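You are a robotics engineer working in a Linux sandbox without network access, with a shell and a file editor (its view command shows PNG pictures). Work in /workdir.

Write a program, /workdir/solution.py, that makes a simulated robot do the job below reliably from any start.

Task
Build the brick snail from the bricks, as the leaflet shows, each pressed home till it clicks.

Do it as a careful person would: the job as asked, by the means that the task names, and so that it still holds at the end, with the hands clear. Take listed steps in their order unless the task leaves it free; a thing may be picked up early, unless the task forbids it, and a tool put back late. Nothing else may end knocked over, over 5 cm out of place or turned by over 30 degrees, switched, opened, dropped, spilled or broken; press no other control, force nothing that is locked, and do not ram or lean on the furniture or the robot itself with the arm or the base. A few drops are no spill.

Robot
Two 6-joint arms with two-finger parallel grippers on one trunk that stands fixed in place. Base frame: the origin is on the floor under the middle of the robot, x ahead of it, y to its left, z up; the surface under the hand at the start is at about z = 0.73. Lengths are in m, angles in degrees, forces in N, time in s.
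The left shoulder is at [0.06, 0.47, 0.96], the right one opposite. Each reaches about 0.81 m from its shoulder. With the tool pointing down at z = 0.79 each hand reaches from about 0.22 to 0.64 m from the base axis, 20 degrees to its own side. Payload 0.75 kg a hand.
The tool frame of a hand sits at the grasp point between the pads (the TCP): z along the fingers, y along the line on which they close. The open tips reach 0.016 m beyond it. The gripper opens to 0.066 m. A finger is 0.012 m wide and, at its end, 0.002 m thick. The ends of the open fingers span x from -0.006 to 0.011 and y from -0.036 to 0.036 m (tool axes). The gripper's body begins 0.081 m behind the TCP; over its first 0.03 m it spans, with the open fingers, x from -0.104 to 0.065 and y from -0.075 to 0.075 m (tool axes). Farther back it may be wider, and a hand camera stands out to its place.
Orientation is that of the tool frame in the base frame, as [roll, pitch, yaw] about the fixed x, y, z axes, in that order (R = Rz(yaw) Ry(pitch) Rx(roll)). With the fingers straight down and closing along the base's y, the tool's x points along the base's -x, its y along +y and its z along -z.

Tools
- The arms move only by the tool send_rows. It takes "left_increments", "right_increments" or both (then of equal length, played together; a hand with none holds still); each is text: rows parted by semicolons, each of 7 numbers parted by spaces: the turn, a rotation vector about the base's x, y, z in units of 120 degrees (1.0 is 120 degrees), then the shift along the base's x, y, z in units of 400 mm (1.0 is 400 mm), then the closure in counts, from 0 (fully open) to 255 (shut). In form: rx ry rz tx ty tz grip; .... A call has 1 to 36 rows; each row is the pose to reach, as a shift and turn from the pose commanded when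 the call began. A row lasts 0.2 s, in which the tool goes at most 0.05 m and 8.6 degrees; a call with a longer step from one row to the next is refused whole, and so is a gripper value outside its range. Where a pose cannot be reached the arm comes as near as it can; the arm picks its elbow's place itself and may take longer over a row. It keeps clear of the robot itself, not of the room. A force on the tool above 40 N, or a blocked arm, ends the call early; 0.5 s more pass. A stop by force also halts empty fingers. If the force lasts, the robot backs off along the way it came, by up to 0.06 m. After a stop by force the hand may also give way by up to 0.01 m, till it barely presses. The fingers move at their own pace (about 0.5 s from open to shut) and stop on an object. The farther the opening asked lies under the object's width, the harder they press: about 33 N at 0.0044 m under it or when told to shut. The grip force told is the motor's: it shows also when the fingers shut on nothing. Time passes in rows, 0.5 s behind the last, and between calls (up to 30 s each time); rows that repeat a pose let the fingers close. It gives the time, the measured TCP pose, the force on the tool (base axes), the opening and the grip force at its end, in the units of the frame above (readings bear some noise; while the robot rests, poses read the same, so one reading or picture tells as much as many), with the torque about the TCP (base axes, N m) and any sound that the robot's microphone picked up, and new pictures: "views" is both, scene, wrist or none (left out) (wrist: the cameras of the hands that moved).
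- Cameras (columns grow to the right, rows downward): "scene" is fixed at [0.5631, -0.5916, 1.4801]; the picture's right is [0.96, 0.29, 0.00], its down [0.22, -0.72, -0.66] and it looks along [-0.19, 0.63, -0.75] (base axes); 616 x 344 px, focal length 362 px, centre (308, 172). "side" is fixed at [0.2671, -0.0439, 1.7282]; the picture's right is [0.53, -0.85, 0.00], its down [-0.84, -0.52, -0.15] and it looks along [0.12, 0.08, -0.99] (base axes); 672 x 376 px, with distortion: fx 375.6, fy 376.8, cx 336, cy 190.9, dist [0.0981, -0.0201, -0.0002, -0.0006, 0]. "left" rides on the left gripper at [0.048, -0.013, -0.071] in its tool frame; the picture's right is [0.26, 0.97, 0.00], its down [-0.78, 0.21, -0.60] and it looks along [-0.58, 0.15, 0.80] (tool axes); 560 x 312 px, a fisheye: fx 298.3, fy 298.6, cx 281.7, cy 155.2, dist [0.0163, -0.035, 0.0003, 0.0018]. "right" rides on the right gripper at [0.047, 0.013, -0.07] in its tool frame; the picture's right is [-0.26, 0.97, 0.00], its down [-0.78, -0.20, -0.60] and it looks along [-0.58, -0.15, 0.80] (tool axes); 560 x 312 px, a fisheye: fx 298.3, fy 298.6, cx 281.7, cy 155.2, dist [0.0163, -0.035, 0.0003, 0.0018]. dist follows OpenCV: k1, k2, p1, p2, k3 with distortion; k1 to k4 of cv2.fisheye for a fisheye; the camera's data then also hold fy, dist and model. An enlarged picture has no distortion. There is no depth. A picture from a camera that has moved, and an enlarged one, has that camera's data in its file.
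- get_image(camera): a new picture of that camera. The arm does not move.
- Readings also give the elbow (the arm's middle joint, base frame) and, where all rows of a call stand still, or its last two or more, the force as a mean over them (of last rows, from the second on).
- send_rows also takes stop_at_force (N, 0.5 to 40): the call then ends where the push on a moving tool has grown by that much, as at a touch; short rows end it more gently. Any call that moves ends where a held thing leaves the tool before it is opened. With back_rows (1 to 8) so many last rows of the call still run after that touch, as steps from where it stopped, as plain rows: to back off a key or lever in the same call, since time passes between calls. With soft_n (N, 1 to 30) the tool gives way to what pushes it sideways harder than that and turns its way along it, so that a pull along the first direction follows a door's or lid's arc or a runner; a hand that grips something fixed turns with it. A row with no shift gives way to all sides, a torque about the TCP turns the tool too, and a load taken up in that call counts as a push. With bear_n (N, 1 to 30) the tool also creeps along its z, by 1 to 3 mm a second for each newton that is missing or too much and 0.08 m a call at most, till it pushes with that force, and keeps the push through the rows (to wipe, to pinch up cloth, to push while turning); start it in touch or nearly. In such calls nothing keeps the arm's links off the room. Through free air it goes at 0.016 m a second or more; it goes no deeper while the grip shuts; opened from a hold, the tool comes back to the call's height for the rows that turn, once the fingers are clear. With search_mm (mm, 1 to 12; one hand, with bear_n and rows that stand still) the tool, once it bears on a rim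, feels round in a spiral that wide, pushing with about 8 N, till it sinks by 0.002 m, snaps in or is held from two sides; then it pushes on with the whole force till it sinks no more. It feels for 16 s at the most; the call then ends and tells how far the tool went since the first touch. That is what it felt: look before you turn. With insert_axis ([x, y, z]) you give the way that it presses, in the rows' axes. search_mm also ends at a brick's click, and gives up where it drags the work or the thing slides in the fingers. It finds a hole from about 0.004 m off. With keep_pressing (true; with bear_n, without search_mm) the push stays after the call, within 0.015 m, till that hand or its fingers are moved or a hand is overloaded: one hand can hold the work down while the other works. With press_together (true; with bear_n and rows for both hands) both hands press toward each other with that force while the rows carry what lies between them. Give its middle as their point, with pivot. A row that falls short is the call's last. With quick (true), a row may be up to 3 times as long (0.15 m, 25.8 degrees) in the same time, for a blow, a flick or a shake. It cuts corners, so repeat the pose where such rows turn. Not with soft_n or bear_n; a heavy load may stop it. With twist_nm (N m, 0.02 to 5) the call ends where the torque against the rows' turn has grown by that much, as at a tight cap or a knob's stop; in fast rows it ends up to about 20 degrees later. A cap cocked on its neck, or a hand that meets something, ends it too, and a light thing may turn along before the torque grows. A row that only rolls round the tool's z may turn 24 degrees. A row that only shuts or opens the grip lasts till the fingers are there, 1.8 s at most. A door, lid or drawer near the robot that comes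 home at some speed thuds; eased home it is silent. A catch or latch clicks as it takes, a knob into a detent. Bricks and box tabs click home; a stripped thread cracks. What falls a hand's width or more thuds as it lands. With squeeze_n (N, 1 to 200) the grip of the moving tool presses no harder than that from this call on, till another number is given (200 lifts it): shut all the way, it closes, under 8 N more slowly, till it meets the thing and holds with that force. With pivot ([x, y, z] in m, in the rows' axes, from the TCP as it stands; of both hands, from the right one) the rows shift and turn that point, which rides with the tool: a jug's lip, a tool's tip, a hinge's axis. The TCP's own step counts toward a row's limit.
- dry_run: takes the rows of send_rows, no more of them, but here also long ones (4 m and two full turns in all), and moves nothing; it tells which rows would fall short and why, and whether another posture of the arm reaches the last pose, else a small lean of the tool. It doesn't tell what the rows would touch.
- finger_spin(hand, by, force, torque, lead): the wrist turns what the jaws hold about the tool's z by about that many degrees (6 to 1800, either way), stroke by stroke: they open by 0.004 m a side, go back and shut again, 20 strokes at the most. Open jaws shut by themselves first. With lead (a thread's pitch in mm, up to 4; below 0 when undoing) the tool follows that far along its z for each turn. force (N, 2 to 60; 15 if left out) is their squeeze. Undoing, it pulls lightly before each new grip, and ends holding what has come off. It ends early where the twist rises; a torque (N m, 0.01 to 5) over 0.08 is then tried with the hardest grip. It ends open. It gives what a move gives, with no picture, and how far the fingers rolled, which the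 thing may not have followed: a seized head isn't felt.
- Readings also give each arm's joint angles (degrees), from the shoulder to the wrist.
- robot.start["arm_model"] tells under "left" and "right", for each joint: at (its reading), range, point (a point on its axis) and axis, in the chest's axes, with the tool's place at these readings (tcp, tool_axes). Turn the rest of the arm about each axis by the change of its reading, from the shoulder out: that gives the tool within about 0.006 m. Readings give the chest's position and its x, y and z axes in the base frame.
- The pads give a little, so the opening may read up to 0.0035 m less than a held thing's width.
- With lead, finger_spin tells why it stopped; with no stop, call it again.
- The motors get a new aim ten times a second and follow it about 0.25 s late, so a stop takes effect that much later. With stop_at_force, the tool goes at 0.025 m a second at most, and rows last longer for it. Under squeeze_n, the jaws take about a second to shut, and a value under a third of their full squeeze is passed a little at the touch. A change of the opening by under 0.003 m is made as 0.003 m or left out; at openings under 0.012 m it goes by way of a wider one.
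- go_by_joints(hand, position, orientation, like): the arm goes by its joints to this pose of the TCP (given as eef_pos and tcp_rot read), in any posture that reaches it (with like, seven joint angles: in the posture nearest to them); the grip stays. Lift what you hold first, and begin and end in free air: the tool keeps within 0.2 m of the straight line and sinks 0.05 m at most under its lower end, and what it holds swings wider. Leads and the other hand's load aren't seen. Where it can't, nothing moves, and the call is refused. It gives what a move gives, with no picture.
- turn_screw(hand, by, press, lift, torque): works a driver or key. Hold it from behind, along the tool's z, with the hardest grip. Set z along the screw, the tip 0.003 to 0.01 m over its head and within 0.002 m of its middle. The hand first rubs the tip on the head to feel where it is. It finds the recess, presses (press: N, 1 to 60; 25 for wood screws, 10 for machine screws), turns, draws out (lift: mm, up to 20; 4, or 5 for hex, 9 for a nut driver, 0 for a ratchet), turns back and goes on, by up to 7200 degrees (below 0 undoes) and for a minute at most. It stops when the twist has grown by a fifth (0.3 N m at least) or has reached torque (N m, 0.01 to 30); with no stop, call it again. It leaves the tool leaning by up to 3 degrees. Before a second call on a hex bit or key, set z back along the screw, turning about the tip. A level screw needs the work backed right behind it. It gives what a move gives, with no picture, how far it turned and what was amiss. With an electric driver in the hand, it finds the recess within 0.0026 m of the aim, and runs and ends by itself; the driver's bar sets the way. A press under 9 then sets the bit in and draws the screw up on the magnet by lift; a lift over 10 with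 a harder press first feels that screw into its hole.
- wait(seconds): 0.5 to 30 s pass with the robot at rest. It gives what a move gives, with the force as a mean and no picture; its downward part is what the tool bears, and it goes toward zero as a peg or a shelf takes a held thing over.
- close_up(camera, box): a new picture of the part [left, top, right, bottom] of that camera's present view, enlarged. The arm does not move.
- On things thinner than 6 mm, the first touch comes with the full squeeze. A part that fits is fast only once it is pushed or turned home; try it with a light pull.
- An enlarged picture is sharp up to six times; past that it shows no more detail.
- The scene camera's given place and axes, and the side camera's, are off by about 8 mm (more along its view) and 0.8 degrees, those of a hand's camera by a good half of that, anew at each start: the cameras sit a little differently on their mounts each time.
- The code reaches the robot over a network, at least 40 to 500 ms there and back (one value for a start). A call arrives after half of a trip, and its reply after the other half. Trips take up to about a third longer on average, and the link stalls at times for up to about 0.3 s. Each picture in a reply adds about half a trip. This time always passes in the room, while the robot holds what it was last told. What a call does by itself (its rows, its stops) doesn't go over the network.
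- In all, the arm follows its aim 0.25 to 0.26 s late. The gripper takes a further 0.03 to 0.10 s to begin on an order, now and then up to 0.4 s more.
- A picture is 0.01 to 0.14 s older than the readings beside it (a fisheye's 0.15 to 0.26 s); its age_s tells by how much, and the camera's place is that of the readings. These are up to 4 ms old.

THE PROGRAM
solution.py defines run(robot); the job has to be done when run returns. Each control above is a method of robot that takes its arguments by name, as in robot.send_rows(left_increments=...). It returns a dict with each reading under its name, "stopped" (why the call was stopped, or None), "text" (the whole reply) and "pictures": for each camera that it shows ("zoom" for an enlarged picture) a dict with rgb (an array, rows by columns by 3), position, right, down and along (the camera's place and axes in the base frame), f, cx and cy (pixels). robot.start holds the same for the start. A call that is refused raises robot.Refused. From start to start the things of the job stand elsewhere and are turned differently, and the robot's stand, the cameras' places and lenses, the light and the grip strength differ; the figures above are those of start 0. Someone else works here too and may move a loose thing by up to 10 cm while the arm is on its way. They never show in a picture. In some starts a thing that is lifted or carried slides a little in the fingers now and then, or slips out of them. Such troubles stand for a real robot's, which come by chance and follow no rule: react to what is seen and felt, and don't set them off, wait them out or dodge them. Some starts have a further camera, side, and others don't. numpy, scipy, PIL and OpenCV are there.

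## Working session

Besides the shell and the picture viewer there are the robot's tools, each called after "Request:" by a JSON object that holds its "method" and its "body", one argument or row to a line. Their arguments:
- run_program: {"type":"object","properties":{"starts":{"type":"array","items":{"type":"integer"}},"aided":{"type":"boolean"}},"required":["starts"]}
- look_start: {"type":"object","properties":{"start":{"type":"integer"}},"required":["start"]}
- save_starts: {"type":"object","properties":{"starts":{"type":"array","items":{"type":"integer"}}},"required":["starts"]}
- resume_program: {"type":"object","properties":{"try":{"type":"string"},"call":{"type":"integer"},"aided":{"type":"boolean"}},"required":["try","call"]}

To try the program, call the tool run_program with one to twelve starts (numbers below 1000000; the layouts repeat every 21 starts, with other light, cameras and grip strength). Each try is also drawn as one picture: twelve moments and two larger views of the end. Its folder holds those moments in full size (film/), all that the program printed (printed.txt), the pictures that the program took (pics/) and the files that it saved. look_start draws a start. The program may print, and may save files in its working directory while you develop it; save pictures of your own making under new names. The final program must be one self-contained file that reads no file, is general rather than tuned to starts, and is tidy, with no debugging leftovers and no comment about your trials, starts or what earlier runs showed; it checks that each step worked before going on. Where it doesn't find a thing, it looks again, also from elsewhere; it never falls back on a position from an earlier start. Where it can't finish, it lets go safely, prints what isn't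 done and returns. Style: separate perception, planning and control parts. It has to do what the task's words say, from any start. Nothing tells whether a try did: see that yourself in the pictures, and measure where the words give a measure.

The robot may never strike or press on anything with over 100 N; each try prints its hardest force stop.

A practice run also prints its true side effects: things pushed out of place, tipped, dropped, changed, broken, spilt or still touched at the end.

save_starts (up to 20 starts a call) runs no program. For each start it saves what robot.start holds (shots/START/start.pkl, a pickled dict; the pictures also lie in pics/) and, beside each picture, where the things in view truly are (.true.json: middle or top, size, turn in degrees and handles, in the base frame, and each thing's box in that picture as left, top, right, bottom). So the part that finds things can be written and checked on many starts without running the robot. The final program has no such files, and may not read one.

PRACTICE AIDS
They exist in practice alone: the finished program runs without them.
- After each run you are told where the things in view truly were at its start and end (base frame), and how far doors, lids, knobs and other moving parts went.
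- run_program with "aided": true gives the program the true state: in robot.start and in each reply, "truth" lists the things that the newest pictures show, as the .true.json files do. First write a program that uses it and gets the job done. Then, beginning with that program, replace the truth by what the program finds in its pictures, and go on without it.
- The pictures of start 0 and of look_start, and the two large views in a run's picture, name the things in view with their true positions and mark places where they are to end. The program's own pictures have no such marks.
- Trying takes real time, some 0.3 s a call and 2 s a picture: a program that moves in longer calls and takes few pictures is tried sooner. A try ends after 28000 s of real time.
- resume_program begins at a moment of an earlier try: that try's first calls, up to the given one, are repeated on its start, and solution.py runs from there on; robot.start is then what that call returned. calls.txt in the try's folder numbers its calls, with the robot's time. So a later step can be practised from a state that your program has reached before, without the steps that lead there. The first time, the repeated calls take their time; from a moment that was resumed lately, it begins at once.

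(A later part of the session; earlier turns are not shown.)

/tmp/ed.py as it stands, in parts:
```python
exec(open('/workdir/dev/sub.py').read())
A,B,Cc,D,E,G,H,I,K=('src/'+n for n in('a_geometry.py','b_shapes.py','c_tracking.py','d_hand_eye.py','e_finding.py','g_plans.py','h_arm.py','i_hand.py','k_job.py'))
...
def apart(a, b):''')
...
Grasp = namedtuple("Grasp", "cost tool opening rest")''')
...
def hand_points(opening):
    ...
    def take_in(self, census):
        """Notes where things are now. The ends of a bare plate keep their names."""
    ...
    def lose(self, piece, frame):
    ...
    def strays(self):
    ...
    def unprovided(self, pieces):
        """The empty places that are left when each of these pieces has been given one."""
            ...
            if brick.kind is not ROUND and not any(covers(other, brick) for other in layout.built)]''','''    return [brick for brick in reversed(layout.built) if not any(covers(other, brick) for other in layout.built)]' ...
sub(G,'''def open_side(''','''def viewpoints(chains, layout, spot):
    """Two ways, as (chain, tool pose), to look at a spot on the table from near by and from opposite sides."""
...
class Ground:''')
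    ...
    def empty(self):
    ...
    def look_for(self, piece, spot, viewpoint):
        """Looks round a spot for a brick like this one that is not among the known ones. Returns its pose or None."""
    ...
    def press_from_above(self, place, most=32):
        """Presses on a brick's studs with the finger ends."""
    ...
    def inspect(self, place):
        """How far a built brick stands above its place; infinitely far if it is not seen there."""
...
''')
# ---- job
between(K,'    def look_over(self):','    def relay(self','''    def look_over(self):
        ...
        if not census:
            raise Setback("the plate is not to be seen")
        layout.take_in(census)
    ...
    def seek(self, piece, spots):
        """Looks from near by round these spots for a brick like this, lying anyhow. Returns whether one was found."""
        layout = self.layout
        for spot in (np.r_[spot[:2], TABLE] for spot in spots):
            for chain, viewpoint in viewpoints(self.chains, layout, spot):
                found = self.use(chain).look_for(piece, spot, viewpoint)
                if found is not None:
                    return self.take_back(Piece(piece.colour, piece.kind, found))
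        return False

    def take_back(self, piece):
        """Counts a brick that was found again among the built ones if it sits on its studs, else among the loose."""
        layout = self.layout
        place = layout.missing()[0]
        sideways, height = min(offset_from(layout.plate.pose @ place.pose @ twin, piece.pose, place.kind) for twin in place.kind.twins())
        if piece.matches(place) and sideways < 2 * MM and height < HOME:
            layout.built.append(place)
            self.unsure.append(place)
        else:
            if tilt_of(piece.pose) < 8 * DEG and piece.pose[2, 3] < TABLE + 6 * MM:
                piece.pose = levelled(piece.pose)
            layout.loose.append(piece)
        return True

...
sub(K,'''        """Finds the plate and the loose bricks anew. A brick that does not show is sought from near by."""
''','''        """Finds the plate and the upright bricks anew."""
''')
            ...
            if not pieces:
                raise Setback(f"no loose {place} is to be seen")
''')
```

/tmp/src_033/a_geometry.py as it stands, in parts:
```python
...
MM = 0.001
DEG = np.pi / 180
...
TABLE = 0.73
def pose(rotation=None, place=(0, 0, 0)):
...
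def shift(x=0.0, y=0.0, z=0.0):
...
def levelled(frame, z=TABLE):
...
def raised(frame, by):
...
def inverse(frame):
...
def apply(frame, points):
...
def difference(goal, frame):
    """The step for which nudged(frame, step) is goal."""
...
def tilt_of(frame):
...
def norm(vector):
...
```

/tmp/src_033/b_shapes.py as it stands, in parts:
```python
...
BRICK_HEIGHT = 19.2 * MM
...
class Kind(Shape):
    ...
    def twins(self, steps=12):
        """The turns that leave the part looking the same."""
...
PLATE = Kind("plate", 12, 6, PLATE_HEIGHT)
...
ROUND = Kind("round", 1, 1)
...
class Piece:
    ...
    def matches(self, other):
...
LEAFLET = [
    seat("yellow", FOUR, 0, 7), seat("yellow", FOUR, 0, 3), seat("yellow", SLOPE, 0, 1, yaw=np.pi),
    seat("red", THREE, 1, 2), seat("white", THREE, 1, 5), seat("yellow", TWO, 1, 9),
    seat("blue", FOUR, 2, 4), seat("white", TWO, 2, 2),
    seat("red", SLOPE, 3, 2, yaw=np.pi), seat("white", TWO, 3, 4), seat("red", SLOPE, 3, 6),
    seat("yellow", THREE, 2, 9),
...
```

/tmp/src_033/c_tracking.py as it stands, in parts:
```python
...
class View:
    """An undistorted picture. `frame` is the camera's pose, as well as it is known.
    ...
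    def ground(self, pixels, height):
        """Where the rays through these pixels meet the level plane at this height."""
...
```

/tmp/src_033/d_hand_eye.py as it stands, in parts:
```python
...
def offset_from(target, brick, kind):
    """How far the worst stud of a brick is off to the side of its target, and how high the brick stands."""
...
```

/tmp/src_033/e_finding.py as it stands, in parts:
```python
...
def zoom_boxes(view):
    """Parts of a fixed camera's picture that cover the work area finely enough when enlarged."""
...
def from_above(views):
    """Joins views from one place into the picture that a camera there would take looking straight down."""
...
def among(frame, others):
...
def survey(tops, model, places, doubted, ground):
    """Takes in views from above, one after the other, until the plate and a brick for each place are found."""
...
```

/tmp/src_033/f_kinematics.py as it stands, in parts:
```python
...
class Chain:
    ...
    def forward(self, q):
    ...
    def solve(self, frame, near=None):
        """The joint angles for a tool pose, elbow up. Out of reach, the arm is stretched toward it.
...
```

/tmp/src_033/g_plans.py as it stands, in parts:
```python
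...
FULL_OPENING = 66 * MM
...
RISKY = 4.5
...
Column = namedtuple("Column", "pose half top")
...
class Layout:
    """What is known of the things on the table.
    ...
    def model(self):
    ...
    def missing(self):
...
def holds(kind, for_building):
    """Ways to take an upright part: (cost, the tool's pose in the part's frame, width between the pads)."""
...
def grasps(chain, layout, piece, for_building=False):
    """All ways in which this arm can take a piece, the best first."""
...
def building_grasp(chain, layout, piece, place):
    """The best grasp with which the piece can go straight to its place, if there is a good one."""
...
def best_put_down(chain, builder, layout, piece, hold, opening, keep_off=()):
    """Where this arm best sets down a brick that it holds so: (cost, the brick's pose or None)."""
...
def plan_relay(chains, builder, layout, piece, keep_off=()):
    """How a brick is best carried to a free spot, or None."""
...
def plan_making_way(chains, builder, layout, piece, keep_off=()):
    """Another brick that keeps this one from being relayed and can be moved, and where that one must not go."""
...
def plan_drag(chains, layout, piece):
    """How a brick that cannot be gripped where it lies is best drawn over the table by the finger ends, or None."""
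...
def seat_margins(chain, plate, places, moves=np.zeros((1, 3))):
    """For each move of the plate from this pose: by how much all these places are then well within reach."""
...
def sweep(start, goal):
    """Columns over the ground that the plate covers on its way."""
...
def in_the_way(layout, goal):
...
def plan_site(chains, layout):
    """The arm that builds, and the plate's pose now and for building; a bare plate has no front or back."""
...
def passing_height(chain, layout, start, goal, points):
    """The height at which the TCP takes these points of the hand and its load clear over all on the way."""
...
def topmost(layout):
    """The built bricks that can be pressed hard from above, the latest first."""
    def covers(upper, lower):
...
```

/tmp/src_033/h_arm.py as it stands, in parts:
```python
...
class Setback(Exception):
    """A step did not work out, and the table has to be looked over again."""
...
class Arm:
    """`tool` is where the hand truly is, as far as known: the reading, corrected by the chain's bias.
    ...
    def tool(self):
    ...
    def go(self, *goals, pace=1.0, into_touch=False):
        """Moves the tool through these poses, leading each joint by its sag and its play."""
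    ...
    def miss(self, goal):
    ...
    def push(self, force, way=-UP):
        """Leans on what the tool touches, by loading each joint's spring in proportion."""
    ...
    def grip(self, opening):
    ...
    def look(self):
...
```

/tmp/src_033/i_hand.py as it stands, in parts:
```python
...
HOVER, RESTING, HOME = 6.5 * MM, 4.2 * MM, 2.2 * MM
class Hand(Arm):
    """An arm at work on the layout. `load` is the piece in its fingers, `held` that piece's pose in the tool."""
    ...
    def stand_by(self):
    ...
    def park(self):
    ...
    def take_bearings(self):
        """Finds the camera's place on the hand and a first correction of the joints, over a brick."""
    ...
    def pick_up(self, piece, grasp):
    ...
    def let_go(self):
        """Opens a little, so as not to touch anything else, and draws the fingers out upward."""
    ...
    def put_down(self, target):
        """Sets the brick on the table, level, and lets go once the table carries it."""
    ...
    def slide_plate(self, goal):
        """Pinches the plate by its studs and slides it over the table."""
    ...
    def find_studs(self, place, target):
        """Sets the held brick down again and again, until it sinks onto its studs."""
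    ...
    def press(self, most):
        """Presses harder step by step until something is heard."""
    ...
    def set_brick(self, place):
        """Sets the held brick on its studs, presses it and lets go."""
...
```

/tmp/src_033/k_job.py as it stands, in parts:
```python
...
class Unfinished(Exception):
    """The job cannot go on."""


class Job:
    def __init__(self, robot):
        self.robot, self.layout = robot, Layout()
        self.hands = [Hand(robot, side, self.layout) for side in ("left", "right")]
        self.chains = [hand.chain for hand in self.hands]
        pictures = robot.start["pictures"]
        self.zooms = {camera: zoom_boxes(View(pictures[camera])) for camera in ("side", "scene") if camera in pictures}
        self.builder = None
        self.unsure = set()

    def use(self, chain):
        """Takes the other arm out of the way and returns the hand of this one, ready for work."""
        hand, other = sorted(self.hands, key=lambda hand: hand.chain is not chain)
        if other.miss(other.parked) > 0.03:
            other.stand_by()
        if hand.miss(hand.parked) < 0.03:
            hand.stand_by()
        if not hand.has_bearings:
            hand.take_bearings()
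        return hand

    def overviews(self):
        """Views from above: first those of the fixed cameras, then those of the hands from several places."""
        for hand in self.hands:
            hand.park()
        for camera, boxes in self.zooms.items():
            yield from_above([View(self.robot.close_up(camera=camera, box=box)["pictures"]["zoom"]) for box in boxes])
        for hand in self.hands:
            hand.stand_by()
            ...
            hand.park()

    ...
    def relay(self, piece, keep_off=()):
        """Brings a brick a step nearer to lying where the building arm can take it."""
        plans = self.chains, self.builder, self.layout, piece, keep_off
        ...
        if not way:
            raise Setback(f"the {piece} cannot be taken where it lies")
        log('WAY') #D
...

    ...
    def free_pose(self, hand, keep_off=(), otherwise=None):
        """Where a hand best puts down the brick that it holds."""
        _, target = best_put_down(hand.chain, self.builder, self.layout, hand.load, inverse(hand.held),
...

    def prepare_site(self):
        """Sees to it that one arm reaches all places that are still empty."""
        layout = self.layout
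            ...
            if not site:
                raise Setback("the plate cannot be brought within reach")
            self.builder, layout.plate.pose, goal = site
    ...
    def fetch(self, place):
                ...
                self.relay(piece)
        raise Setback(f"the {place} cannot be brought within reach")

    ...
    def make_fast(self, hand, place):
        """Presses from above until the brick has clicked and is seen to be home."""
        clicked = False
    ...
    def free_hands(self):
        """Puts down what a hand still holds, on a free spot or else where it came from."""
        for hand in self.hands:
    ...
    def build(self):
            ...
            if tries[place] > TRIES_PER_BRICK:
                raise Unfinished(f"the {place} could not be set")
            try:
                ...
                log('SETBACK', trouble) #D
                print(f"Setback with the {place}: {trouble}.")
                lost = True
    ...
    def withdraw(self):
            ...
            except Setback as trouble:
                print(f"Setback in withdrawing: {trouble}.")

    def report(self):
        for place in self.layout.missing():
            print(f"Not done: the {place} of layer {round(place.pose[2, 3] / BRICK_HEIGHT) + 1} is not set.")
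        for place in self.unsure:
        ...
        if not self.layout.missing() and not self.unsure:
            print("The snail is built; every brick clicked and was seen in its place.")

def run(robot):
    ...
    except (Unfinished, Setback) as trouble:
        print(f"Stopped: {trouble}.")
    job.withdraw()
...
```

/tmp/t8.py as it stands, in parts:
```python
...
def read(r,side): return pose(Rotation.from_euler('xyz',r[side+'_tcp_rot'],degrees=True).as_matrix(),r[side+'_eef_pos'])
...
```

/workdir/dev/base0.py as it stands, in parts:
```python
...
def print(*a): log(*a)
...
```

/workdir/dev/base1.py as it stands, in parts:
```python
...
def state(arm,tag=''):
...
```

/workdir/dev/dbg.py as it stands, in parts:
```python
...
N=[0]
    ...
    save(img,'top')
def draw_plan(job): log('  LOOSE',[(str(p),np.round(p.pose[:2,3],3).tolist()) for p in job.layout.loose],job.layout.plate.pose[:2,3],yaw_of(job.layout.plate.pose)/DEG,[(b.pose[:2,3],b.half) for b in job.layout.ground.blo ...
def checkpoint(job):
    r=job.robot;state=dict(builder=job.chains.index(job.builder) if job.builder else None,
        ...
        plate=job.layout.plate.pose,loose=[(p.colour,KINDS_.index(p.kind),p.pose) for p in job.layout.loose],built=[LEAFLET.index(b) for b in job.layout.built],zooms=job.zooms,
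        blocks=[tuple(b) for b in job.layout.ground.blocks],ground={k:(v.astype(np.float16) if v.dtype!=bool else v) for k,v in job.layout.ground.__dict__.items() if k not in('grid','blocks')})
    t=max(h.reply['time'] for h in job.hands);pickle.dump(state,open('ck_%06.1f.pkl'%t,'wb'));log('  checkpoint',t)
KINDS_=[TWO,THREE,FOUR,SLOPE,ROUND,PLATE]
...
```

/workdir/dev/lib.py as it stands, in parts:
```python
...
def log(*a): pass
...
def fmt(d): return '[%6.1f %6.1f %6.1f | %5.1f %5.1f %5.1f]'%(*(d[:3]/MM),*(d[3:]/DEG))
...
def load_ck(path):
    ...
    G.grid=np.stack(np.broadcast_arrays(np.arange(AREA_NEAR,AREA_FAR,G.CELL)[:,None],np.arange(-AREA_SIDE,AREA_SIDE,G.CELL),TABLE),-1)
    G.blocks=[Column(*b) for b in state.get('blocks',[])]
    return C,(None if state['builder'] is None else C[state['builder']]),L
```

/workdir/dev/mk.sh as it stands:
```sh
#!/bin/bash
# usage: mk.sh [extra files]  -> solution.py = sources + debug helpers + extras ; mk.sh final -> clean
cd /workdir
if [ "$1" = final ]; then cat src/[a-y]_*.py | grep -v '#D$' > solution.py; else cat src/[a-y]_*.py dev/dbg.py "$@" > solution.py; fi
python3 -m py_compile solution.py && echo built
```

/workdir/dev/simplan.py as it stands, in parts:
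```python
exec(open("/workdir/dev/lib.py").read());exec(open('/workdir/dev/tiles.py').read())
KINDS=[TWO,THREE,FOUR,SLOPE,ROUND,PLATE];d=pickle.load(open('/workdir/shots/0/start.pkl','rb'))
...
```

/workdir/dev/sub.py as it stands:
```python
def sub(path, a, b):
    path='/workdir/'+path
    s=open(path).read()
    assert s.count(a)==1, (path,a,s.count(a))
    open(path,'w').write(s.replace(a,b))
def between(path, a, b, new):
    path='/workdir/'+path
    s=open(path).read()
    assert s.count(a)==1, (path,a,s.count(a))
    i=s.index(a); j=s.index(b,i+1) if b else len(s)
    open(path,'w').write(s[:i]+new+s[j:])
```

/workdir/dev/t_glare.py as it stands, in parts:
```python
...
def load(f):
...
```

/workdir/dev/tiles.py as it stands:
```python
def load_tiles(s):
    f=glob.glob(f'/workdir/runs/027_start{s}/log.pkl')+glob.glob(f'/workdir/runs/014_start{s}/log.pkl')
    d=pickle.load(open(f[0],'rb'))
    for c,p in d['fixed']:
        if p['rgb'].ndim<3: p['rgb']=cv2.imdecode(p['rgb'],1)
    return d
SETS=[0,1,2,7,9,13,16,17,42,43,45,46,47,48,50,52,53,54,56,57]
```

```bash
cd /workdir && python3 - <<'EOF'
s=open('/tmp/ed.py').read()
i=s.index('# ---- job')
s=s[:i]+r"""
sub(D,'.max() if fit.score > 0.5 else np.inf','.max() if fit.score > 0.44 else np.inf')
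sub(A,'from collections import namedtuple','from collections import Counter, namedtuple')
sub(E,'''def among(frame, others):
    return any(apart''','''def among(frame, others):
    return sum(apart''')
sub(E,'0.4 * among(sighting.pose, doubted)','0.5 * among(sighting.pose, doubted)')
sub(G,'''    if toppled(piece.pose):
        return None
    options = [grasp._replace''','''    if toppled(piece.pose) or not piece.matches(place):
        return None
    options = [grasp._replace''')
sub(G,'''can be pressed from above, the latest first.\"\"\"''','''can be pressed from above, the latest first, but those on the overhang last.\"\"\"''')
sub(G,'''    return [brick for brick in reversed(layout.built) if not any(covers(other, brick) for other in layout.built)]''','''    bare = [brick for brick in reversed(layout.built) if not any(covers(other, brick) for other in layout.built)]
    return sorted(bare, key=lambda brick: brick.kind is ROUND)''')
sub(B,'HEAD = LEAFLET[11]\n','')
sub(I,'''Sets the held brick on its studs, presses it and lets go.''','''Sets the held brick on its studs and presses it.''')
sub(I,'''        self.find_studs(place, targets[0][1])
        self.push(0)
        self.let_go()
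''','''        self.find_studs(place, targets[0][1])
        self.push(0)
''')
sub(I,'def press_from_above(self, place, most=32):','def press_from_above(self, place):')
sub(I,'''        \"\"\"Presses on a brick's studs with the finger ends.\"\"\"''','''        \"\"\"Presses on a brick's studs with the finger ends. Returns whether something clicked.\"\"\"''')
sub(I,'''            self.press(most)
        self.go(raised(self.tool, 30 * MM), pace=0.5)
''','''            self.press(HARDEST_PUSH)
        self.go(raised(self.tool, 30 * MM), pace=0.5)
        return "click" in self.sounds
''')
sub(I,'self.press(min(1.2 * self.squeeze, 32))','self.press(min(1.2 * self.squeeze, HARDEST_PUSH))')
sub(I,'''LEVEL = covariance''','''HARDEST_PUSH = 32
LEVEL = covariance''')
open('/workdir/src/k_job.py','w').write(open('/tmp/k_new.py').read())
"""
open('/tmp/ed.py','w').write(s)
EOF
cat > /tmp/k_new.py <<'EOF'


# ======================================================================================
# Control: the job.
# ======================================================================================

SETBACKS_PER_BRICK = 8


class Unfinished(Exception):
    """The job cannot go on."""


class Job:
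    """`fresh` is the place whose brick is set but not yet checked; `clicked` and `home` hold those heard and seen."""

    def __init__(self, robot):
        self.robot, self.layout = robot, Layout()
        self.hands = [Hand(robot, side, self.layout) for side in ("left", "right")]
        self.chains = [hand.chain for hand in self.hands]
        pictures = robot.start["pictures"]
        self.zooms = {camera: zoom_boxes(View(pictures[camera])) for camera in ("side", "scene") if camera in pictures}
        self.builder = self.fresh = None
        self.clicked, self.home = set(), set()

    def use(self, chain):
        """Takes the other arm out of the way and returns the hand of this one, ready for work."""
        hand, other = sorted(self.hands, key=lambda hand: hand.chain is not chain)
        if other.miss(other.parked) > 0.03:
            other.stand_by()
        if hand.miss(hand.parked) < 0.03:
            hand.stand_by()
        if not hand.has_bearings:
            hand.take_bearings()
        return hand

    def overviews(self):
        """Views from above: first those of the fixed cameras, then those of the hands from several places."""
        for hand in self.hands:
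            hand.park()
        for camera, boxes in self.zooms.items():
            yield from_above([View(self.robot.close_up(camera=camera, box=box)["pictures"]["zoom"]) for box in boxes])
        for hand in self.hands:
            hand.stand_by()
            hand.grip(FULL_OPENING)
            for lookout in hand.lookouts:
                hand.go(lookout)
                yield from_above([hand.look()])
            hand.park()

    def look_over(self):
        """Finds the plate and the upright bricks anew."""
        layout = self.layout
        census = survey(self.overviews(), layout.model(), layout.unprovided(layout.strays()), layout.doubted, layout.ground)
        if not census:
            raise Setback("the plate is not to be seen")
        layout.take_in(census)
        draw_plan(self) #D

    def seek(self, piece, spots):
        """Looks from near by round these spots for a brick like this, lying anyhow. Returns whether one was found."""
        for spot in spots:
            for chain, viewpoint in viewpoints(self.chains, self.layout, spot):
                found = self.use(chain).look_for(piece, np.r_[spot[:2], TABLE], viewpoint)
                if found is not None:
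                    self.take_back(Piece(piece.colour, piece.kind, found))
                    return True
        return False

    def take_back(self, piece):
        """Counts a brick that was found again among the built ones if it sits on its studs, else among the loose."""
        layout = self.layout
        place = layout.missing()[0]
        target = layout.plate.pose @ place.pose
        sideways, height = min(offset_from(target @ twin, piece.pose, place.kind) for twin in place.kind.twins())
        if piece.matches(place) and sideways < 2 * MM and height < HOME:
            self.count_in(place)
        else:
            if tilt_of(piece.pose) < 8 * DEG and piece.pose[2, 3] < TABLE + 4 * MM:
                piece.pose = levelled(piece.pose)
            layout.loose.append(piece)

    def count_in(self, place):
        self.layout.built.append(place)
        self.fresh = place

    def write_off(self, place):
        """Takes a brick that is not on its studs out of the model, so that it is sought and set again."""
        self.layout.built.remove(place)
        self.layout.lose(place, self.layout.plate.pose @ place.pose)
        self.clicked.discard(place)
        self.home.discard(place)
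        self.fresh = None if self.fresh is place else self.fresh
        raise Setback(f"the {place} is not on its studs")

    def recover(self):
        """Frees the hands and finds the brick that got away, or else everything anew."""
        layout = self.layout
        self.free_hands()
        lost, layout.lost = layout.lost, None
        if lost and self.seek(lost, [lost.pose[:3, 3]]):
            return
        self.look_over()
        for place in layout.missing()[:1]:
            if not any(piece.matches(place) for piece in layout.loose):
                self.seek(place, hiding_places(layout))

    def relay(self, piece, keep_off=()):
        """Brings a brick a step nearer to lying where the building arm can take it."""
        plans = self.chains, self.builder, self.layout, piece, keep_off
        relay = plan_relay(*plans)
        if relay:
            return self.carry(piece, relay, keep_off)
        graspable = any(grasp.cost < RISKY for chain in self.chains for grasp in grasps(chain, self.layout, piece))
        drag = None if graspable or piece.kind is ROUND or piece.astray else plan_drag(self.chains, self.layout, piece)
        if drag:
            log('DRAG', piece, piece.pose[:2, 3], drag.move, 'lean', drag.tool[:2, 2]) #D
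            self.use(drag.chain).drag(piece, drag.tool, drag.move)
            return self.look_over()
        way = plan_making_way(*plans)
        if not way:
            raise Setback(f"the {piece} cannot be taken where it lies")
        log('WAY') #D
        return self.relay(*way)

    def carry(self, piece, relay, keep_off):
        hand = self.use(relay.chain)
        log('RELAY', piece, piece.pose[:3, 3], piece.pose[2, :3], hand.side, '%.2f' % relay.grasp.cost, relay.grasp.opening, 'lean', relay.grasp.tool[:2, 2]) #D
        if hand.pick_up(piece, relay.grasp):
            hand.put_down(self.free_pose(hand, keep_off, otherwise=relay.target))

    def free_pose(self, hand, keep_off=(), otherwise=None):
        """Where a hand best puts down the brick that it holds."""
        grasp = Grasp(0, inverse(hand.held), hand.opening + 10 * MM, hand.rest)
        _, target = best_put_down(hand.chain, self.builder, self.layout, hand.load, grasp, keep_off)
        log('  to', None if target is None else target[:2, 3]) #D
        return otherwise if target is None else target

    def prepare_site(self):
        """Sees to it that one arm reaches all places that are still empty."""
        layout = self.layout
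        for _ in range(8):
            if self.builder and seat_margins(self.builder, layout.plate.pose, layout.missing()) > -10 * MM:
                return
            site = plan_site(self.chains, layout)
            if not site:
                raise Setback("the plate cannot be brought within reach")
            self.builder, layout.plate.pose, goal = site
            log('SITE', self.builder.shoulder, fmt(difference(goal, layout.plate.pose))) #D
            if goal is not layout.plate.pose:
                obstacles = in_the_way(layout, goal)
                if obstacles:
                    self.relay(obstacles[0], sweep(layout.plate.pose, goal))
                else:
                    self.use(self.builder).slide_plate(goal)

    def fetch(self, place):
        """Gets a brick for this place into the building hand. Bricks that lie astray are dealt with first."""
        layout = self.layout
        for _ in range(9):
            self.mend()
            pieces = layout.strays() or [piece for piece in layout.loose if piece.matches(place)]
            if not pieces:
                raise Setback(f"no loose {place} is to be seen")
            options = [(building_grasp(self.builder, layout, piece, place), piece) for piece in pieces]
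            grasp, piece = min(options, key=lambda option: (option[0].cost if option[0] else np.inf,
                                                           apart(option[1].pose, shift(*self.builder.shoulder))))
            if grasp:
                hand = self.use(self.builder)
                log('PICK', piece, piece.pose[:2, 3], '%.2f' % grasp.cost, grasp.opening) #D
                if hand.pick_up(piece, grasp):
                    return hand
            else:
                self.relay(piece)
        raise Setback(f"the {place} cannot be brought within reach")

    def add(self, place):
        log('=====', place); checkpoint(self) #D
        self.prepare_site()
        hand = self.fetch(place)
        hand.set_brick(place)
        self.count_in(place)
        try:
            hand.let_go()
        finally:
            if "click" in hand.sounds:
                self.clicked.add(place)

    def make_fast(self, place):
        """Presses from above until the brick has clicked and is seen to be home."""
        hand = self.use(self.builder)
        for presses_left in (3, 2, 1, 0):
            self.mend()
            rise = hand.inspect(place)
            if rise < HOME:
                self.home.add(place)
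            elif place not in self.clicked and (rise == np.inf or not presses_left):
                self.write_off(place)
            if not presses_left or place in self.clicked & self.home:
                break
            if hand.press_from_above(place):
                self.clicked.add(place)
            log('  TOP', hand.sounds) #D
        self.fresh = None

    def mend(self):
        """If a brick was heard to come off its studs, sees that all are there and presses until it has clicked back."""
        if not any(hand.popped for hand in self.hands):
            return
        hand = self.use(self.builder)
        for place in topmost(self.layout):
            if hand.inspect(place) == np.inf:
                self.forget_pop()
                self.write_off(place)
            clicked = hand.press_from_above(place)
            log('  MEND', place, hand.sounds) #D
            if clicked:
                break
        self.forget_pop()

    def forget_pop(self):
        for hand in self.hands:
            hand.popped = False

    def free_hands(self):
        """Puts down what a hand still holds, on a free spot or else where it came from."""
        for hand in self.hands:
            if hand.load and hand.load.kind is not PLATE:
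                last_seen = hand.tool @ hand.held
                if not hand.empty:
                    hand.go(raised(hand.tool, 15 * MM), pace=0.4)
                if hand.empty:
                    self.layout.lose(hand.load, last_seen)
                else:
                    hand.put_down(self.free_pose(hand, otherwise=hand.load.pose))
            if hand.load:
                hand.let_go()

    def build(self):
        setbacks, in_doubt = Counter(), True
        while self.fresh or self.layout.missing():
            try:
                if in_doubt:
                    self.recover()
                in_doubt = False
                if not self.fresh:
                    self.add(self.layout.missing()[0])
                self.make_fast(self.fresh)
            except Setback as trouble:
                log('SETBACK', trouble) #D
                place, in_doubt = self.fresh or self.layout.missing()[0], True
                print(f"Setback with the {place}: {trouble}.")
                setbacks[place] += 1
                if setbacks[place] == SETBACKS_PER_BRICK:
                    raise Unfinished(f"the {place} could not be set") from None

    def withdraw(self):
        for step in [self.free_hands] + [hand.stand_by for hand in self.hands]:
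            try:
                step()
            except Setback as trouble:
                print(f"Setback in withdrawing: {trouble}.")

    def report(self):
        checked = self.clicked & self.home
        for place in LEAFLET:
            brick = f"the {place} of layer {round(place.pose[2, 3] / BRICK_HEIGHT) + 1}"
            if place not in self.layout.built:
                print(f"Not done: {brick} is not set.")
            elif place not in checked:
                print(f"Not sure: {brick} is set, but was not both heard and seen to go home.")
        if len(checked) == len(LEAFLET):
            print("The snail is built; every brick clicked and was seen in its place.")


def run(robot):
    job = Job(robot)
    try:
        job.build()
    except Unfinished as trouble:
        print(f"Stopped: {trouble}.")
    job.withdraw()
    job.report()
EOF
python3 -c "exec(open('/tmp/ed.py').read())" && python3 - <<'EOF'
exec(open('/workdir/dev/sub.py').read())
sub('src/g_plans.py','def open_side(','''def hiding_places(layout):
    """Spots where a brick may lie that does not show from afar."""
    on_the_plate = apply(layout.plate.pose, [(x, 0, 0) for x in (-55 * MM, 55 * MM)])
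    return [frame[:3, 3] for frame in layout.doubted[-1:]] + layout.ground.litter + list(on_the_plate)


def open_side(''')
sub('dev/dbg.py',"if k not in('grid','blocks')})","if k not in('grid','blocks','litter')})")
sub('dev/dbg.py',"    G.blocks=[Column(*b) for b in state.get('blocks',[])]\n","    G.blocks=[Column(*b) for b in state.get('blocks',[])];G.litter=[];job.clicked=set(L.built);job.home=set(L.built)\n")
sub('dev/lib.py',"    G.blocks=[Column(*b) for b in state.get('blocks',[])]\n","    G.blocks=[Column(*b) for b in state.get('blocks',[])];G.litter=[]\n")
sub('dev/dbg.py',"for b in job.layout.ground.blocks])\ndef check","for b in job.layout.ground.blocks],'litter',[p[:2] for p in job.layout.ground.litter])\ndef check")
open('/workdir/dev/dbg.py','a').write('''def dump_view(hand,view,piece,spot,plate):
    L=hand.layout
    pickle.dump(dict(rgb=view.rgb,f=view.focal,centre=view.centre,frame=view.frame,blocked=view.blocked,piece=(piece.colour,KINDS_.index(piece.kind)),spot=spot,plate=plate,
        built=[LEAFLET.index(b) for b in L.built],loose=[(p.colour,KINDS_.index(p.kind),p.pose) for p in L.loose]),open('sv_%03d.pkl'%(N[0]+1),'wb'))
''')
EOF
dev/mk.sh && grep -n "HEAD\|def \|^class " src/i_hand.py | head -60
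```

```text
built
13:class Hand(Arm):
19:    def __init__(self, robot, side, layout):
30:    def _post(self, bearing, span, height):
33:    def travel(self, goal, pace=1.0):
45:    def empty(self):
48:    def check_load(self):
52:    def stand_by(self):
56:    def park(self):
61:    def sight(self, view, bodies, guess, radius, screens=(), unsure=LEVEL):
83:    def locate(self, piece, radius):
103:    def locate_stray(self, view, piece, radius):
113:    def see_model(self, view):
123:    def look_for(self, piece, spot, viewpoint):
136:    def take_bearings(self):
153:    def take(self, piece, grasp):
176:    def pick_up(self, piece, grasp):
186:    def see_load(self, view):
195:    def let_go(self):
202:    def put_down(self, target):
218:    def slide_plate(self, goal):
236:    def drag(self, piece, touch, move):
249:    def see_site(self, *radii, stuck_at=None):
267:    def offset(self, target):
271:    def find_studs(self, place, target):
276:        def tool_at(height):
298:    def sinks(self, target):
313:    def press_held(self):
319:    def ease_in(self):
334:    def press(self, most):
342:    def set_brick(self, place):
351:    def go_over(self, place):
360:    def press_from_above(self, place):
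376:    def inspect(self, place):
```

```bash
cd /workdir && python3 - <<'EOF'
exec(open('/workdir/dev/sub.py').read())
sub('src/k_job.py','''            if clicked:
                break
        self.forget_pop()
''','''            if clicked:
                break
        else:
            self.clicked -= set(topmost(self.layout))
        self.forget_pop()
''')
EOF
ls /tmp/F_*side.pkl | wc -l; (timeout 560 python3 dev/simplan.py 0 1 2 7 9 13 16 17 42 > /tmp/sp1.txt 2>&1 &) ; timeout 560 python3 dev/simplan.py 43 45 46 47 48 50 52 53 54 56 57; sleep 5; cat /tmp/sp1.txt
```

```text
20
43 1 R [ -30. -135.    0.] R0.2@0 R0.4@4 plate230 . DRAGR[-45. -78.]@40 R1.8@30 . R2.5@30 . L0.2@4 . . L0.1@4 . . . . R0.4@14 . DRAGL[-103.  -38.]@35 L0.2@4 . . L0.4@14 . L0.0@4 . 17s
45 3 L [-75.  45.   0.] L0.1@0 plate281 . (1.8) R0.1@0 . . R0.2@0 . L0.4@10 . R0.1@0 . . . R0.0@0 . R0.1@0 . . . . 18s
46 4 L [15. 30.  0.] plate551 . R2.1@34 . R0.2@4 . . R0.0@0 . . R2.1@34 . L1.4@25 . . R0.0@0 . L0.5@14 . R2.3@35 . R0.0@0 . R0.0@0 . 23s
47 5 R [-15. -30.  30.] L0.0@0 plate456 (3.1) L0.5@14 . . L0.4@14 . . L0.0@0 . . . . L0.7@19 . L0.1@0 . L0.0@0 . L0.2@10 . L0.0@0 . 19s
48 6 R [-15. -15.   0.] plate549 . L0.5@14 . . L0.3@10 . . L0.1@0 . R1.1@10 . . . L0.2@4 . L0.1@4 . L0.1@0 . . L0.0@0 . 14s
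50 8 R [0. 0. 0.] . . (1.7) L0.0@0 . . R0.9@14 . . . . R1.5@25 . L2.9@10 . L1.7@30 . . L0.5@14 . 11s
52 10 R [0. 0. 0.] . R3.6@40 . . L0.1@0 . . R1.9@30 . . . (2.5) L0.1@0 . L0.2@0 . L0.1@0 . L0.0@0 . L0.0@0 . 12s
53 11 L [-45.  30.   0.] plate304 . R1.1@25 . R0.2@4 . . R1.3@25 . . R1.2@25 . . . R0.1@0 . R0.6@14 . . . . 8s
54 12 L [0. 0. 0.] . R0.1@0 . R0.2@0 . . R0.8@19 . . R0.3@0 . R0.1@0 . . L1.2@19 . R0.2@0 . . . . 11s
56 14 L [0. 0. 0.] . R0.1@4 . R0.1@4 . . R0.1@4 . . R0.1@4 . . L0.9@19 . R0.0@0 . DRAGR[ -19. -108.]@25 R0.3@10 . R0.5@14 . L0.4@14 . L2.5@35 . 17s
57 15 L [-60.  45. -45.] plate280 . . R0.2@0 . . R0.4@14 . . L0.9@19 . L0.7@19 . . R0.2@10 . R0.5@14 . . . . 8s
0 0 R [-75. -45.  15.] R0.1@0 plate274 . L0.5@14 . . L0.4@14 . . L0.4@14 . DRAGR[-69. -58.]@25 . . L0.0@0 . . L0.1@0 . L2.4@35 . L0.9@19 . L0.2@10 . 14s
1 1 R [ -30. -150.    0.] R0.2@0 R0.4@4 plate224 . DRAGR[-90.   0.]@40 R1.7@30 . R2.8@30 . L0.1@4 . . L0.1@4 . . . . R0.4@14 . DRAGL[-103.  -38.]@35 L0.2@4 . . L0.3@10 . L0.1@4 . 20s
2 2 R [-30. -30.   0.] R0.1@0 plate522 . L1.2@25 . . . . L0.1@0 . . . . L1.3@25 . L0.1@4 . (1.7) L0.1@0 . R0.4@14 . 11s
7 7 L [-60.  45.  15.] L0.2@0 plate308 . WAY L0.1@0 R1.1@25 . L0.8@19 . . R2.1@30 . L0.6@14 . R1.6@29 . . . R1.2@25 . L1.4@25 . . . L1.5@25 . 28s
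9 9 L [-90.  75.   0.] L0.0@0 plate252 . R0.4@10 . . R0.0@0 . R0.1@0 . . R0.0@0 . . R0.1@0 . R0.1@0 . L0.4@10 . (3.1) . . 14s
13 13 R [0. 0. 0.] . . . L2.3@35 . . L0.1@4 . . . . . L0.0@0 . L0.2@10 . L0.2@10 . L0.0@0 . 14s
16 16 R [-105. -105.  -15.] R0.2@0 plate160 . L2.1@30 . . L0.1@0 . . L0.0@0 . . . . R0.9@19 . (1.7) . L0.3@10 . L0.1@4 . 11s
17 17 R [-30. -30.   0.] plate465 . L0.2@10 . L1.4@25 . L0.2@10 . . L0.2@10 . . . . L0.1@4 . L0.2@0 . (2.5) L0.0@4 . L0.2@10 . 15s
42 0 R [-60. -60.  15.] R0.1@0 plate270 R3.0@10 . L0.5@14 . . L0.4@14 . . L0.4@14 . DRAGR[-55. -95.]@30 . . L0.1@0 . . L0.0@0 . L2.5@35 . L1.0@19 . L0.2@10 . 15s
```

```bash
cd /workdir && cat dev/e_pull.py; ls runs | tail -22; ls runs/033_start2 | grep ck_ ; head -5 runs/033_start2/calls.txt; cat dev/lg.sh; ls dev
```

```text
def run(robot):
    import glob
    job=restore(robot,sorted(glob.glob('/workdir/runs/034_start4/ck_*'))[0]);hand=job.hands[0]
    hand.aim=hand.joints+hand.give.sag(hand.joints);hand.closure=255
    def show(tag):
        r=robot.close_up(camera='side',box=[200,80,470,300])
        print(tag,[l for l in r['text'].splitlines() if 'heard' in l],[(t['name'],t['centre'],t['tilt'],t['foot_top_z']) for t in r['truth'] if 'plate' in t['name'] or 'two-by-four' in t['name']])
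    show('before')
    for k in range(4):
        r=robot.send_rows(left_increments='0 0 0 0 0 0.02 255;0 0 0 0 0 0.02 255',views='wrist')
        print(r['left_eef_pos'],r['left_ft_force'],[l for l in r['text'].splitlines() if 'heard' in l],[(t['name'],t['centre'],t['tilt'],t['foot_top_z']) for t in r['truth'] if 'plate' in t['name'] or 'two-by-four' in t['name']])
030_start3
030_start4
030_start6
031_start4
032_start0
033_start0
033_start1
033_start12
033_start2
033_start5
033_start7
033_start8
033_start9
034_start13
034_start14
034_start15
034_start16
034_start17
034_start18
034_start20
034_start4
036_start4
ck_0015.5.pkl
ck_0129.6.pkl
ck_0216.4.pkl
ck_0264.4.pkl
ck_0301.8.pkl
ck_0338.9.pkl
ck_0406.9.pkl
ck_0438.7.pkl
ck_0491.2.pkl
ck_0525.9.pkl
ck_0597.0.pkl
ck_0660.8.pkl
ck_0726.1.pkl
ck_0804.9.pkl
1 4.0 s send_rows
2 4.8 s go_by_joints
3 8.3 s send_rows
4 11.1 s send_rows
5 11.9 s go_by_joints
#!/bin/bash
# lg.sh run_folder [from-pattern] : compact log
grep -v "joints allow\|TRUTH\|checkpoint" /workdir/runs/$1/log.txt | sed 's/  */ /g' | cut -c1-${W:-150}
aid.py
base0.py
base1.py
dbg.py
e_body.py
e_coll.py
e_fing.py
e_fric.py
e_fric2.py
e_id.py
e_lock.py
e_pull.py
e_r3.py
e_rep.py
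e_round.py
e_round2.py
e_shape.py
e_snap.py
e_tiles.py
layouts.pkl
lg.sh
lib.py
mk.sh
mont.py
plot.py
simplan.py
slides.py
stat.py
stats.py
sub.py
t_body.py
t_det.py
t_glare.py
t_gr.py
t_miss.py
tiles.py
```

```bash
cd /workdir && cat > dev/e_drop.py <<'EOF'

_travel=Hand.travel;_run=run;_call0=Arm._call;DROP={};TRUTH=[None];P_DROP=0.75
def _call(self,control,**a):
    r=_call0(self,control,**a)
    if r.get('truth'): TRUTH[0]=r['truth']
    return r
Arm._call=_call
def travel(self,goal,pace=1.0):
    n=len(self.layout.built)
    if self.load and self.load.kind is not PLATE and n not in DROP and RNG.random()<0.6:
        DROP[n]=1
        if RNG.random()<P_DROP:
            f=RNG.choice([RNG.uniform(0,1),RNG.uniform(.8,1),1]);a=self.tool
            h=passing_height(self.chain,self.layout,a,goal,np.r_[hand_points(self.opening),apply(self.held,self.load.kind.corners)])
            q=self.chain.solve(a)*(1-f)+f*self.chain.solve(goal);m=pose(self.chain.forward(q)[:3,:3],(a*(1-f)+goal*f)[:3,3]+np.r_[RNG.normal(0,.003,2),0])
            m=raised(m,max(h-m[2,3],0));_travel(self,m,pace)
            log('DROPPED',self.load,'f %.2f'%f,(self.tool@self.held)[:3,3])
            self.grip(self.opening+14*MM);self.grip(0)
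            raise Setback('dropped')
    _travel(self,goal,pace)
Hand.travel=travel
_dump=dump_view
def dump_view(hand,view,piece,spot,plate):
    _dump(hand,view,piece,spot,plate)
    if TRUTH[0]:
        t=[x for x in TRUTH[0] if piece.colour in x['name']];pickle.dump(TRUTH[0],open('st_%03d.pkl'%(N[0]+1),'wb'))
        log('  TRUE',[(x['name'],x['centre'],x.get('tilt'),x.get('yaw')) for x in t if norm(np.array(x['centre'][:2])-spot[:2])<.15])
def run(robot):
    global RNG
    RNG=np.random.default_rng(int(robot.start['left_eef_pos'][0]*1e4)+int(robot.start['pictures']['scene']['rgb'].sum()))
    _run(robot)
EOF
dev/mk.sh dev/e_drop.py
```

```text
built
```

Request:
{"method": "run_program", "body": {
  "starts": [8,12,13],
  "aided": true
}}

```text
start 8: the program ran to its end; ended at 2030 s after 934 calls; force stops 0; side effects: none; picture: runs/037_start8/film.png
truly, at the start (base frame, m): green base plate middle [0.424, -0.16, 0.735], turned -93.0 degrees; yellow two-by-two sloped brick middle [0.252, -0.399, 0.742], turned -126.0 degrees; yellow two-by-four brick middle [0.259, -0.186, 0.742], turned 82.0 degrees; yellow two-by-four brick middle [0.533, -0.301, 0.742], turned -61.0 degrees; red two-by-three brick middle [0.405, 0.122, 0.742], turned 34.0 degrees; white two-by-three brick middle [0.37, -0.43, 0.742], turned -36.0 degrees; yellow two-by-two brick middle [0.528, -0.066, 0.742], turned 86.0 degrees; white two-by-two brick middle [0.544, -0.009, 0.742], turned -36.0 degrees; blue two-by-four brick middle [0.293, -0.289, 0.742], turned 147.0 degrees; red two-by-two sloped brick middle [0.289, -0.09, 0.742], turned -73.0 degrees; white two-by-two brick middle [0.323, -0.214, 0.742], turned -65.0 degrees; red two-by-two sloped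 brick middle [0.246, -0.026, 0.742], turned 92.0 degrees; yellow two-by-three brick middle [0.614, 0.107, 0.742], turned 37.0 degrees; black round brick middle [0.272, 0.055, 0.742], turned -81.0 degrees; black round brick middle [0.541, 0.083, 0.742], turned -65.0 degrees; sticker middle [0.381, 0.275, 0.805], turned -90.0 degrees
truly, at the end (base frame, m): green base plate middle [0.41, -0.172, 0.735], turned -94.0 degrees; yellow two-by-two sloped brick middle [0.415, -0.108, 0.748], turned 86.0 degrees; yellow two-by-four brick middle [0.412, -0.156, 0.748], turned 86.0 degrees; yellow two-by-four brick middle [0.407, -0.22, 0.748], turned 86.0 degrees; red two-by-three brick middle [0.413, -0.132, 0.767], turned 86.0 degrees; white two-by-three brick middle [0.41, -0.18, 0.767], turned 86.0 degrees; yellow two-by-two brick middle [0.406, -0.236, 0.767], turned -4.0 degrees; white two-by-two brick middle [0.412, -0.156, 0.806], turned -4.0 degrees; blue two-by-four brick middle [0.41, -0.172, 0.787], turned 86.0 degrees; red two-by-two sloped brick middle [0.414, -0.124, 0.806], turned 86.0 degrees; white two-by-two brick middle [0.414, -0.124, 0.787], turned -4.0 degrees; red two-by-two sloped brick middle [0.409, -0.188, 0.806], turned -94.0 degrees; yellow two-by-three brick middle [0.405, -0.244, 0.787], turned 86.0 degrees; black round brick middle [0.396, -0.259, 0.806], turned -156.0 degrees; black round brick middle [0.35, -0.112, 0.738], turned -174.0 degrees; sticker middle [0.381, 0.275, 0.805], turned -90.0 degrees
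truly, parts that move: gift box left front ear turns from 90 (shut) to 0 (open) degrees: -0 at the start, -0 to -0 on the way, -0 at the end; gift box right inner wall turns from 90 (shut) to 0 (open) degrees: 0 at the start, 0 to 0 on the way, 0 at the end
Setback with the yellow 2x4 brick: dropped.
Setback with the yellow 2x2 slope: dropped.
Setback with the red 2x3 brick: dropped.
Setback with the white 2x3 brick: dropped.
Setback with the white 2x3 brick: the white 2x3 brick is not where it was seen.
Setback with the yellow 2x2 brick: dropped.
Setback with the blue 2x4 brick: dropped.
Setback with the blue 2x4 brick: the blue 2x4 brick cannot be taken where it lies.
Setback with the white 2x2 brick: dropped.
Setback with the red 2x2 slope: dropped.
Setback with the yellow 2x3 brick: dropped.
Setback with the black round: dropped.
Setback with the black round: the black round cannot be taken where it lies.
Setback with the black round: the black round cannot be taken where it lies.
Setback with the black round: the black round cannot be taken where it lies.
Setback with the black round: the black round cannot be taken where it lies.
Setback with the black round: the black round cannot be taken where it lies.
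Setback with the black round: the black round cannot be taken where it lies.
Setback with the black round: the black round cannot be taken where it lies.
Stopped: the black round could not be set.
Not done: the black round of layer 4 is not set.

start 12: the program ran to its end; ended at 2896 s after 1111 calls; force stops 0; side effects: none; picture: runs/037_start12/film.png
truly, at the start (base frame, m): green base plate middle [0.401, 0.106, 0.735], turned -69.0 degrees; yellow two-by-two sloped brick middle [0.336, -0.122, 0.742], turned 124.0 degrees; yellow two-by-four brick middle [0.363, 0.335, 0.742], turned 91.0 degrees; yellow two-by-four brick middle [0.324, -0.196, 0.742], turned -109.0 degrees; red two-by-three brick middle [0.264, 0.286, 0.742], turned -26.0 degrees; white two-by-three brick middle [0.647, -0.234, 0.742], turned -59.0 degrees; yellow two-by-two brick middle [0.281, 0.355, 0.742], turned -135.0 degrees; white two-by-two brick middle [0.543, 0.056, 0.742], turned 102.0 degrees; blue two-by-four brick middle [0.513, -0.14, 0.742], turned 126.0 degrees; red two-by-two sloped brick middle [0.531, -0.237, 0.742], turned -58.0 degrees; white two-by-two brick middle [0.27, -0.273, 0.742], turned -70.0 degrees; red two-by-two sloped brick middle [0.276, 0.12, 0.742], turned -75.0 degrees; yellow two-by-three brick middle [0.511, 0.27, 0.742], turned 22.0 degrees; black round brick middle [0.575, 0.186, 0.742], turned 137.0 degrees; black round brick middle [0.426, 0.322, 0.742], turned 4.0 degrees; sticker middle [0.431, 0.475, 0.805], turned -90.0 degrees
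truly, at the end (base frame, m): green base plate middle [0.423, 0.19, 0.735], turned 145.0 degrees; yellow two-by-two sloped brick middle [0.371, 0.227, 0.748], turned 144.0 degrees; yellow two-by-four brick middle [0.462, 0.162, 0.748], turned -35.0 degrees; yellow two-by-four brick middle [0.41, 0.199, 0.748], turned 145.0 degrees; red two-by-three brick middle [0.39, 0.213, 0.767], turned -35.0 degrees; white two-by-three brick middle [0.429, 0.185, 0.767], turned -35.0 degrees; yellow two-by-two brick middle [0.475, 0.153, 0.767], turned -125.0 degrees; white two-by-two brick middle [0.41, 0.199, 0.806], turned 145.0 degrees; blue two-by-four brick middle [0.423, 0.19, 0.786], turned 145.0 degrees; red two-by-two sloped brick middle [0.436, 0.181, 0.806], turned -35.0 degrees; white two-by-two brick middle [0.384, 0.218, 0.786], turned -35.0 degrees; red two-by-two sloped brick middle [0.384, 0.218, 0.806], turned 145.0 degrees; yellow two-by-three brick middle [0.482, 0.148, 0.787], turned -35.0 degrees; black round brick middle [0.49, 0.132, 0.806], turned 27.0 degrees; black round brick middle [0.499, 0.145, 0.806], turned 104.0 degrees; sticker middle [0.431, 0.475, 0.805], turned -90.0 degrees
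truly, parts that move: gift box right front ear turns from 90 (shut) to 0 (open) degrees: -0 at the start, -0 to -0 on the way, -0 at the end
Setback with the yellow 2x4 brick: dropped.
Setback with the yellow 2x2 slope: dropped.
Setback with the yellow 2x2 slope: the yellow 2x2 slope does not lie as it was seen.
Setback with the yellow 2x2 slope: the plate is not where it was seen.
Setback with the red 2x3 brick: dropped.
Setback with the white 2x2 brick: dropped.
Setback with the white 2x2 brick: no loose white 2x2 brick is to be seen.
Setback with the white 2x2 brick: dropped.
Setback with the red 2x2 slope: dropped.
Setback with the black round: dropped.
Setback with the black round: the black round is not where it was seen.
Setback with the black round: a brick of the model has come loose.
Setback with the black round: no loose black round is to be seen.
Setback with the black round: dropped.
The snail is built; every brick clicked and was seen in its place.

start 13: the program ran to its end; ended at 2484 s after 1003 calls; force stops 1, the hardest at 49 N; side effects: none; picture: runs/037_start13/film.png
truly, at the start (base frame, m): green base plate middle [0.399, -0.145, 0.735], turned -93.0 degrees; yellow two-by-two sloped brick middle [0.264, -0.388, 0.742], turned -143.0 degrees; yellow two-by-four brick middle [0.274, -0.081, 0.742], turned 0.0 degrees; yellow two-by-four brick middle [0.539, -0.142, 0.742], turned 9.0 degrees; red two-by-three brick middle [0.56, 0.038, 0.742], turned 8.0 degrees; white two-by-three brick middle [0.281, -0.311, 0.742], turned 68.0 degrees; yellow two-by-two brick middle [0.403, 0.11, 0.742], turned 152.0 degrees; white two-by-two brick middle [0.291, 0.021, 0.742], turned -76.0 degrees; blue two-by-four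 brick middle [0.468, -0.311, 0.742], turned 155.0 degrees; red two-by-two sloped brick middle [0.307, -0.21, 0.742], turned -134.0 degrees; white two-by-two brick middle [0.324, -0.434, 0.742], turned -74.0 degrees; red two-by-two sloped brick middle [0.38, 0.247, 0.742], turned -12.0 degrees; yellow two-by-three brick middle [0.432, 0.005, 0.742], turned 28.0 degrees; black round brick middle [0.55, 0.13, 0.742], turned 123.0 degrees; black round brick middle [0.307, 0.11, 0.742], turned 18.0 degrees; sticker middle [0.431, 0.325, 0.805], turned -90.0 degrees
truly, at the end (base frame, m): green base plate middle [0.393, -0.146, 0.735], turned -93.0 degrees; yellow two-by-two sloped brick middle [0.396, -0.082, 0.748], turned 87.0 degrees; yellow two-by-four brick middle [0.391, -0.194, 0.748], turned -93.0 degrees; yellow two-by-four brick middle [0.394, -0.13, 0.748], turned 87.0 degrees; red two-by-three brick middle [0.395, -0.106, 0.767], turned 87.0 degrees; white two-by-three brick middle [0.393, -0.154, 0.767], turned 87.0 degrees; yellow two-by-two brick middle [0.39, -0.21, 0.767], turned 177.0 degrees; white two-by-two brick middle [0.394, -0.13, 0.806], turned -93.0 degrees; blue two-by-four brick middle [0.393, -0.146, 0.787], turned -93.0 degrees; red two-by-two sloped brick middle [0.395, -0.098, 0.806], turned 87.0 degrees; white two-by-two brick middle [0.395, -0.098, 0.787], turned -3.0 degrees; red two-by-two sloped brick middle [0.392, -0.162, 0.806], turned -93.0 degrees; yellow two-by-three brick middle [0.39, -0.218, 0.786], turned 87.0 degrees; black round brick middle [0.381, -0.234, 0.806], turned 24.0 degrees; black round brick middle [0.399, -0.318, 0.738], turned -160.0 degrees; sticker middle [0.431, 0.325, 0.805], turned -90.0 degrees
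truly, parts that move: gift box front wall turns from 90 (shut) to 0 (open) degrees: 0 at the start, 0 to 0 on the way, 0 at the end
Setback with the yellow 2x4 brick: dropped.
Setback with the yellow 2x4 brick: the yellow 2x4 brick does not lie as it was seen.
Setback with the yellow 2x4 brick: the yellow 2x4 brick does not lie as it was seen.
Setback with the yellow 2x4 brick: the yellow 2x4 brick does not lie as it was seen.
Setback with the yellow 2x4 brick: the yellow 2x4 brick does not lie as it was seen.
Setback with the yellow 2x4 brick: the yellow 2x4 brick does not lie as it was seen.
Setback with the yellow 2x4 brick: dropped.
Setback with the white 2x3 brick: dropped.
Setback with the blue 2x4 brick: dropped.
Setback with the yellow 2x3 brick: dropped.
Setback with the black round: dropped.
Setback with the black round: no loose black round is to be seen.
Setback with the black round: the right arm was stopped: stopped in row 5 (right hand): the force on the tool passed its limit at 49 N (the readings are from after the stop); the commanded pose is now the measured one.
Setback with the black round: dropped.
Setback with the black round: the fingers do not get down to the black round.
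Setback with the black round: the black round does not lie as it was seen.
Setback with the black round: the black round cannot be taken where it lies.
Setback with the black round: the black round cannot be taken where it lies.
Setback with the black round: the black round cannot be taken where it lies.
Stopped: the black round could not be set.
Not done: the black round of layer 4 is not set.
```

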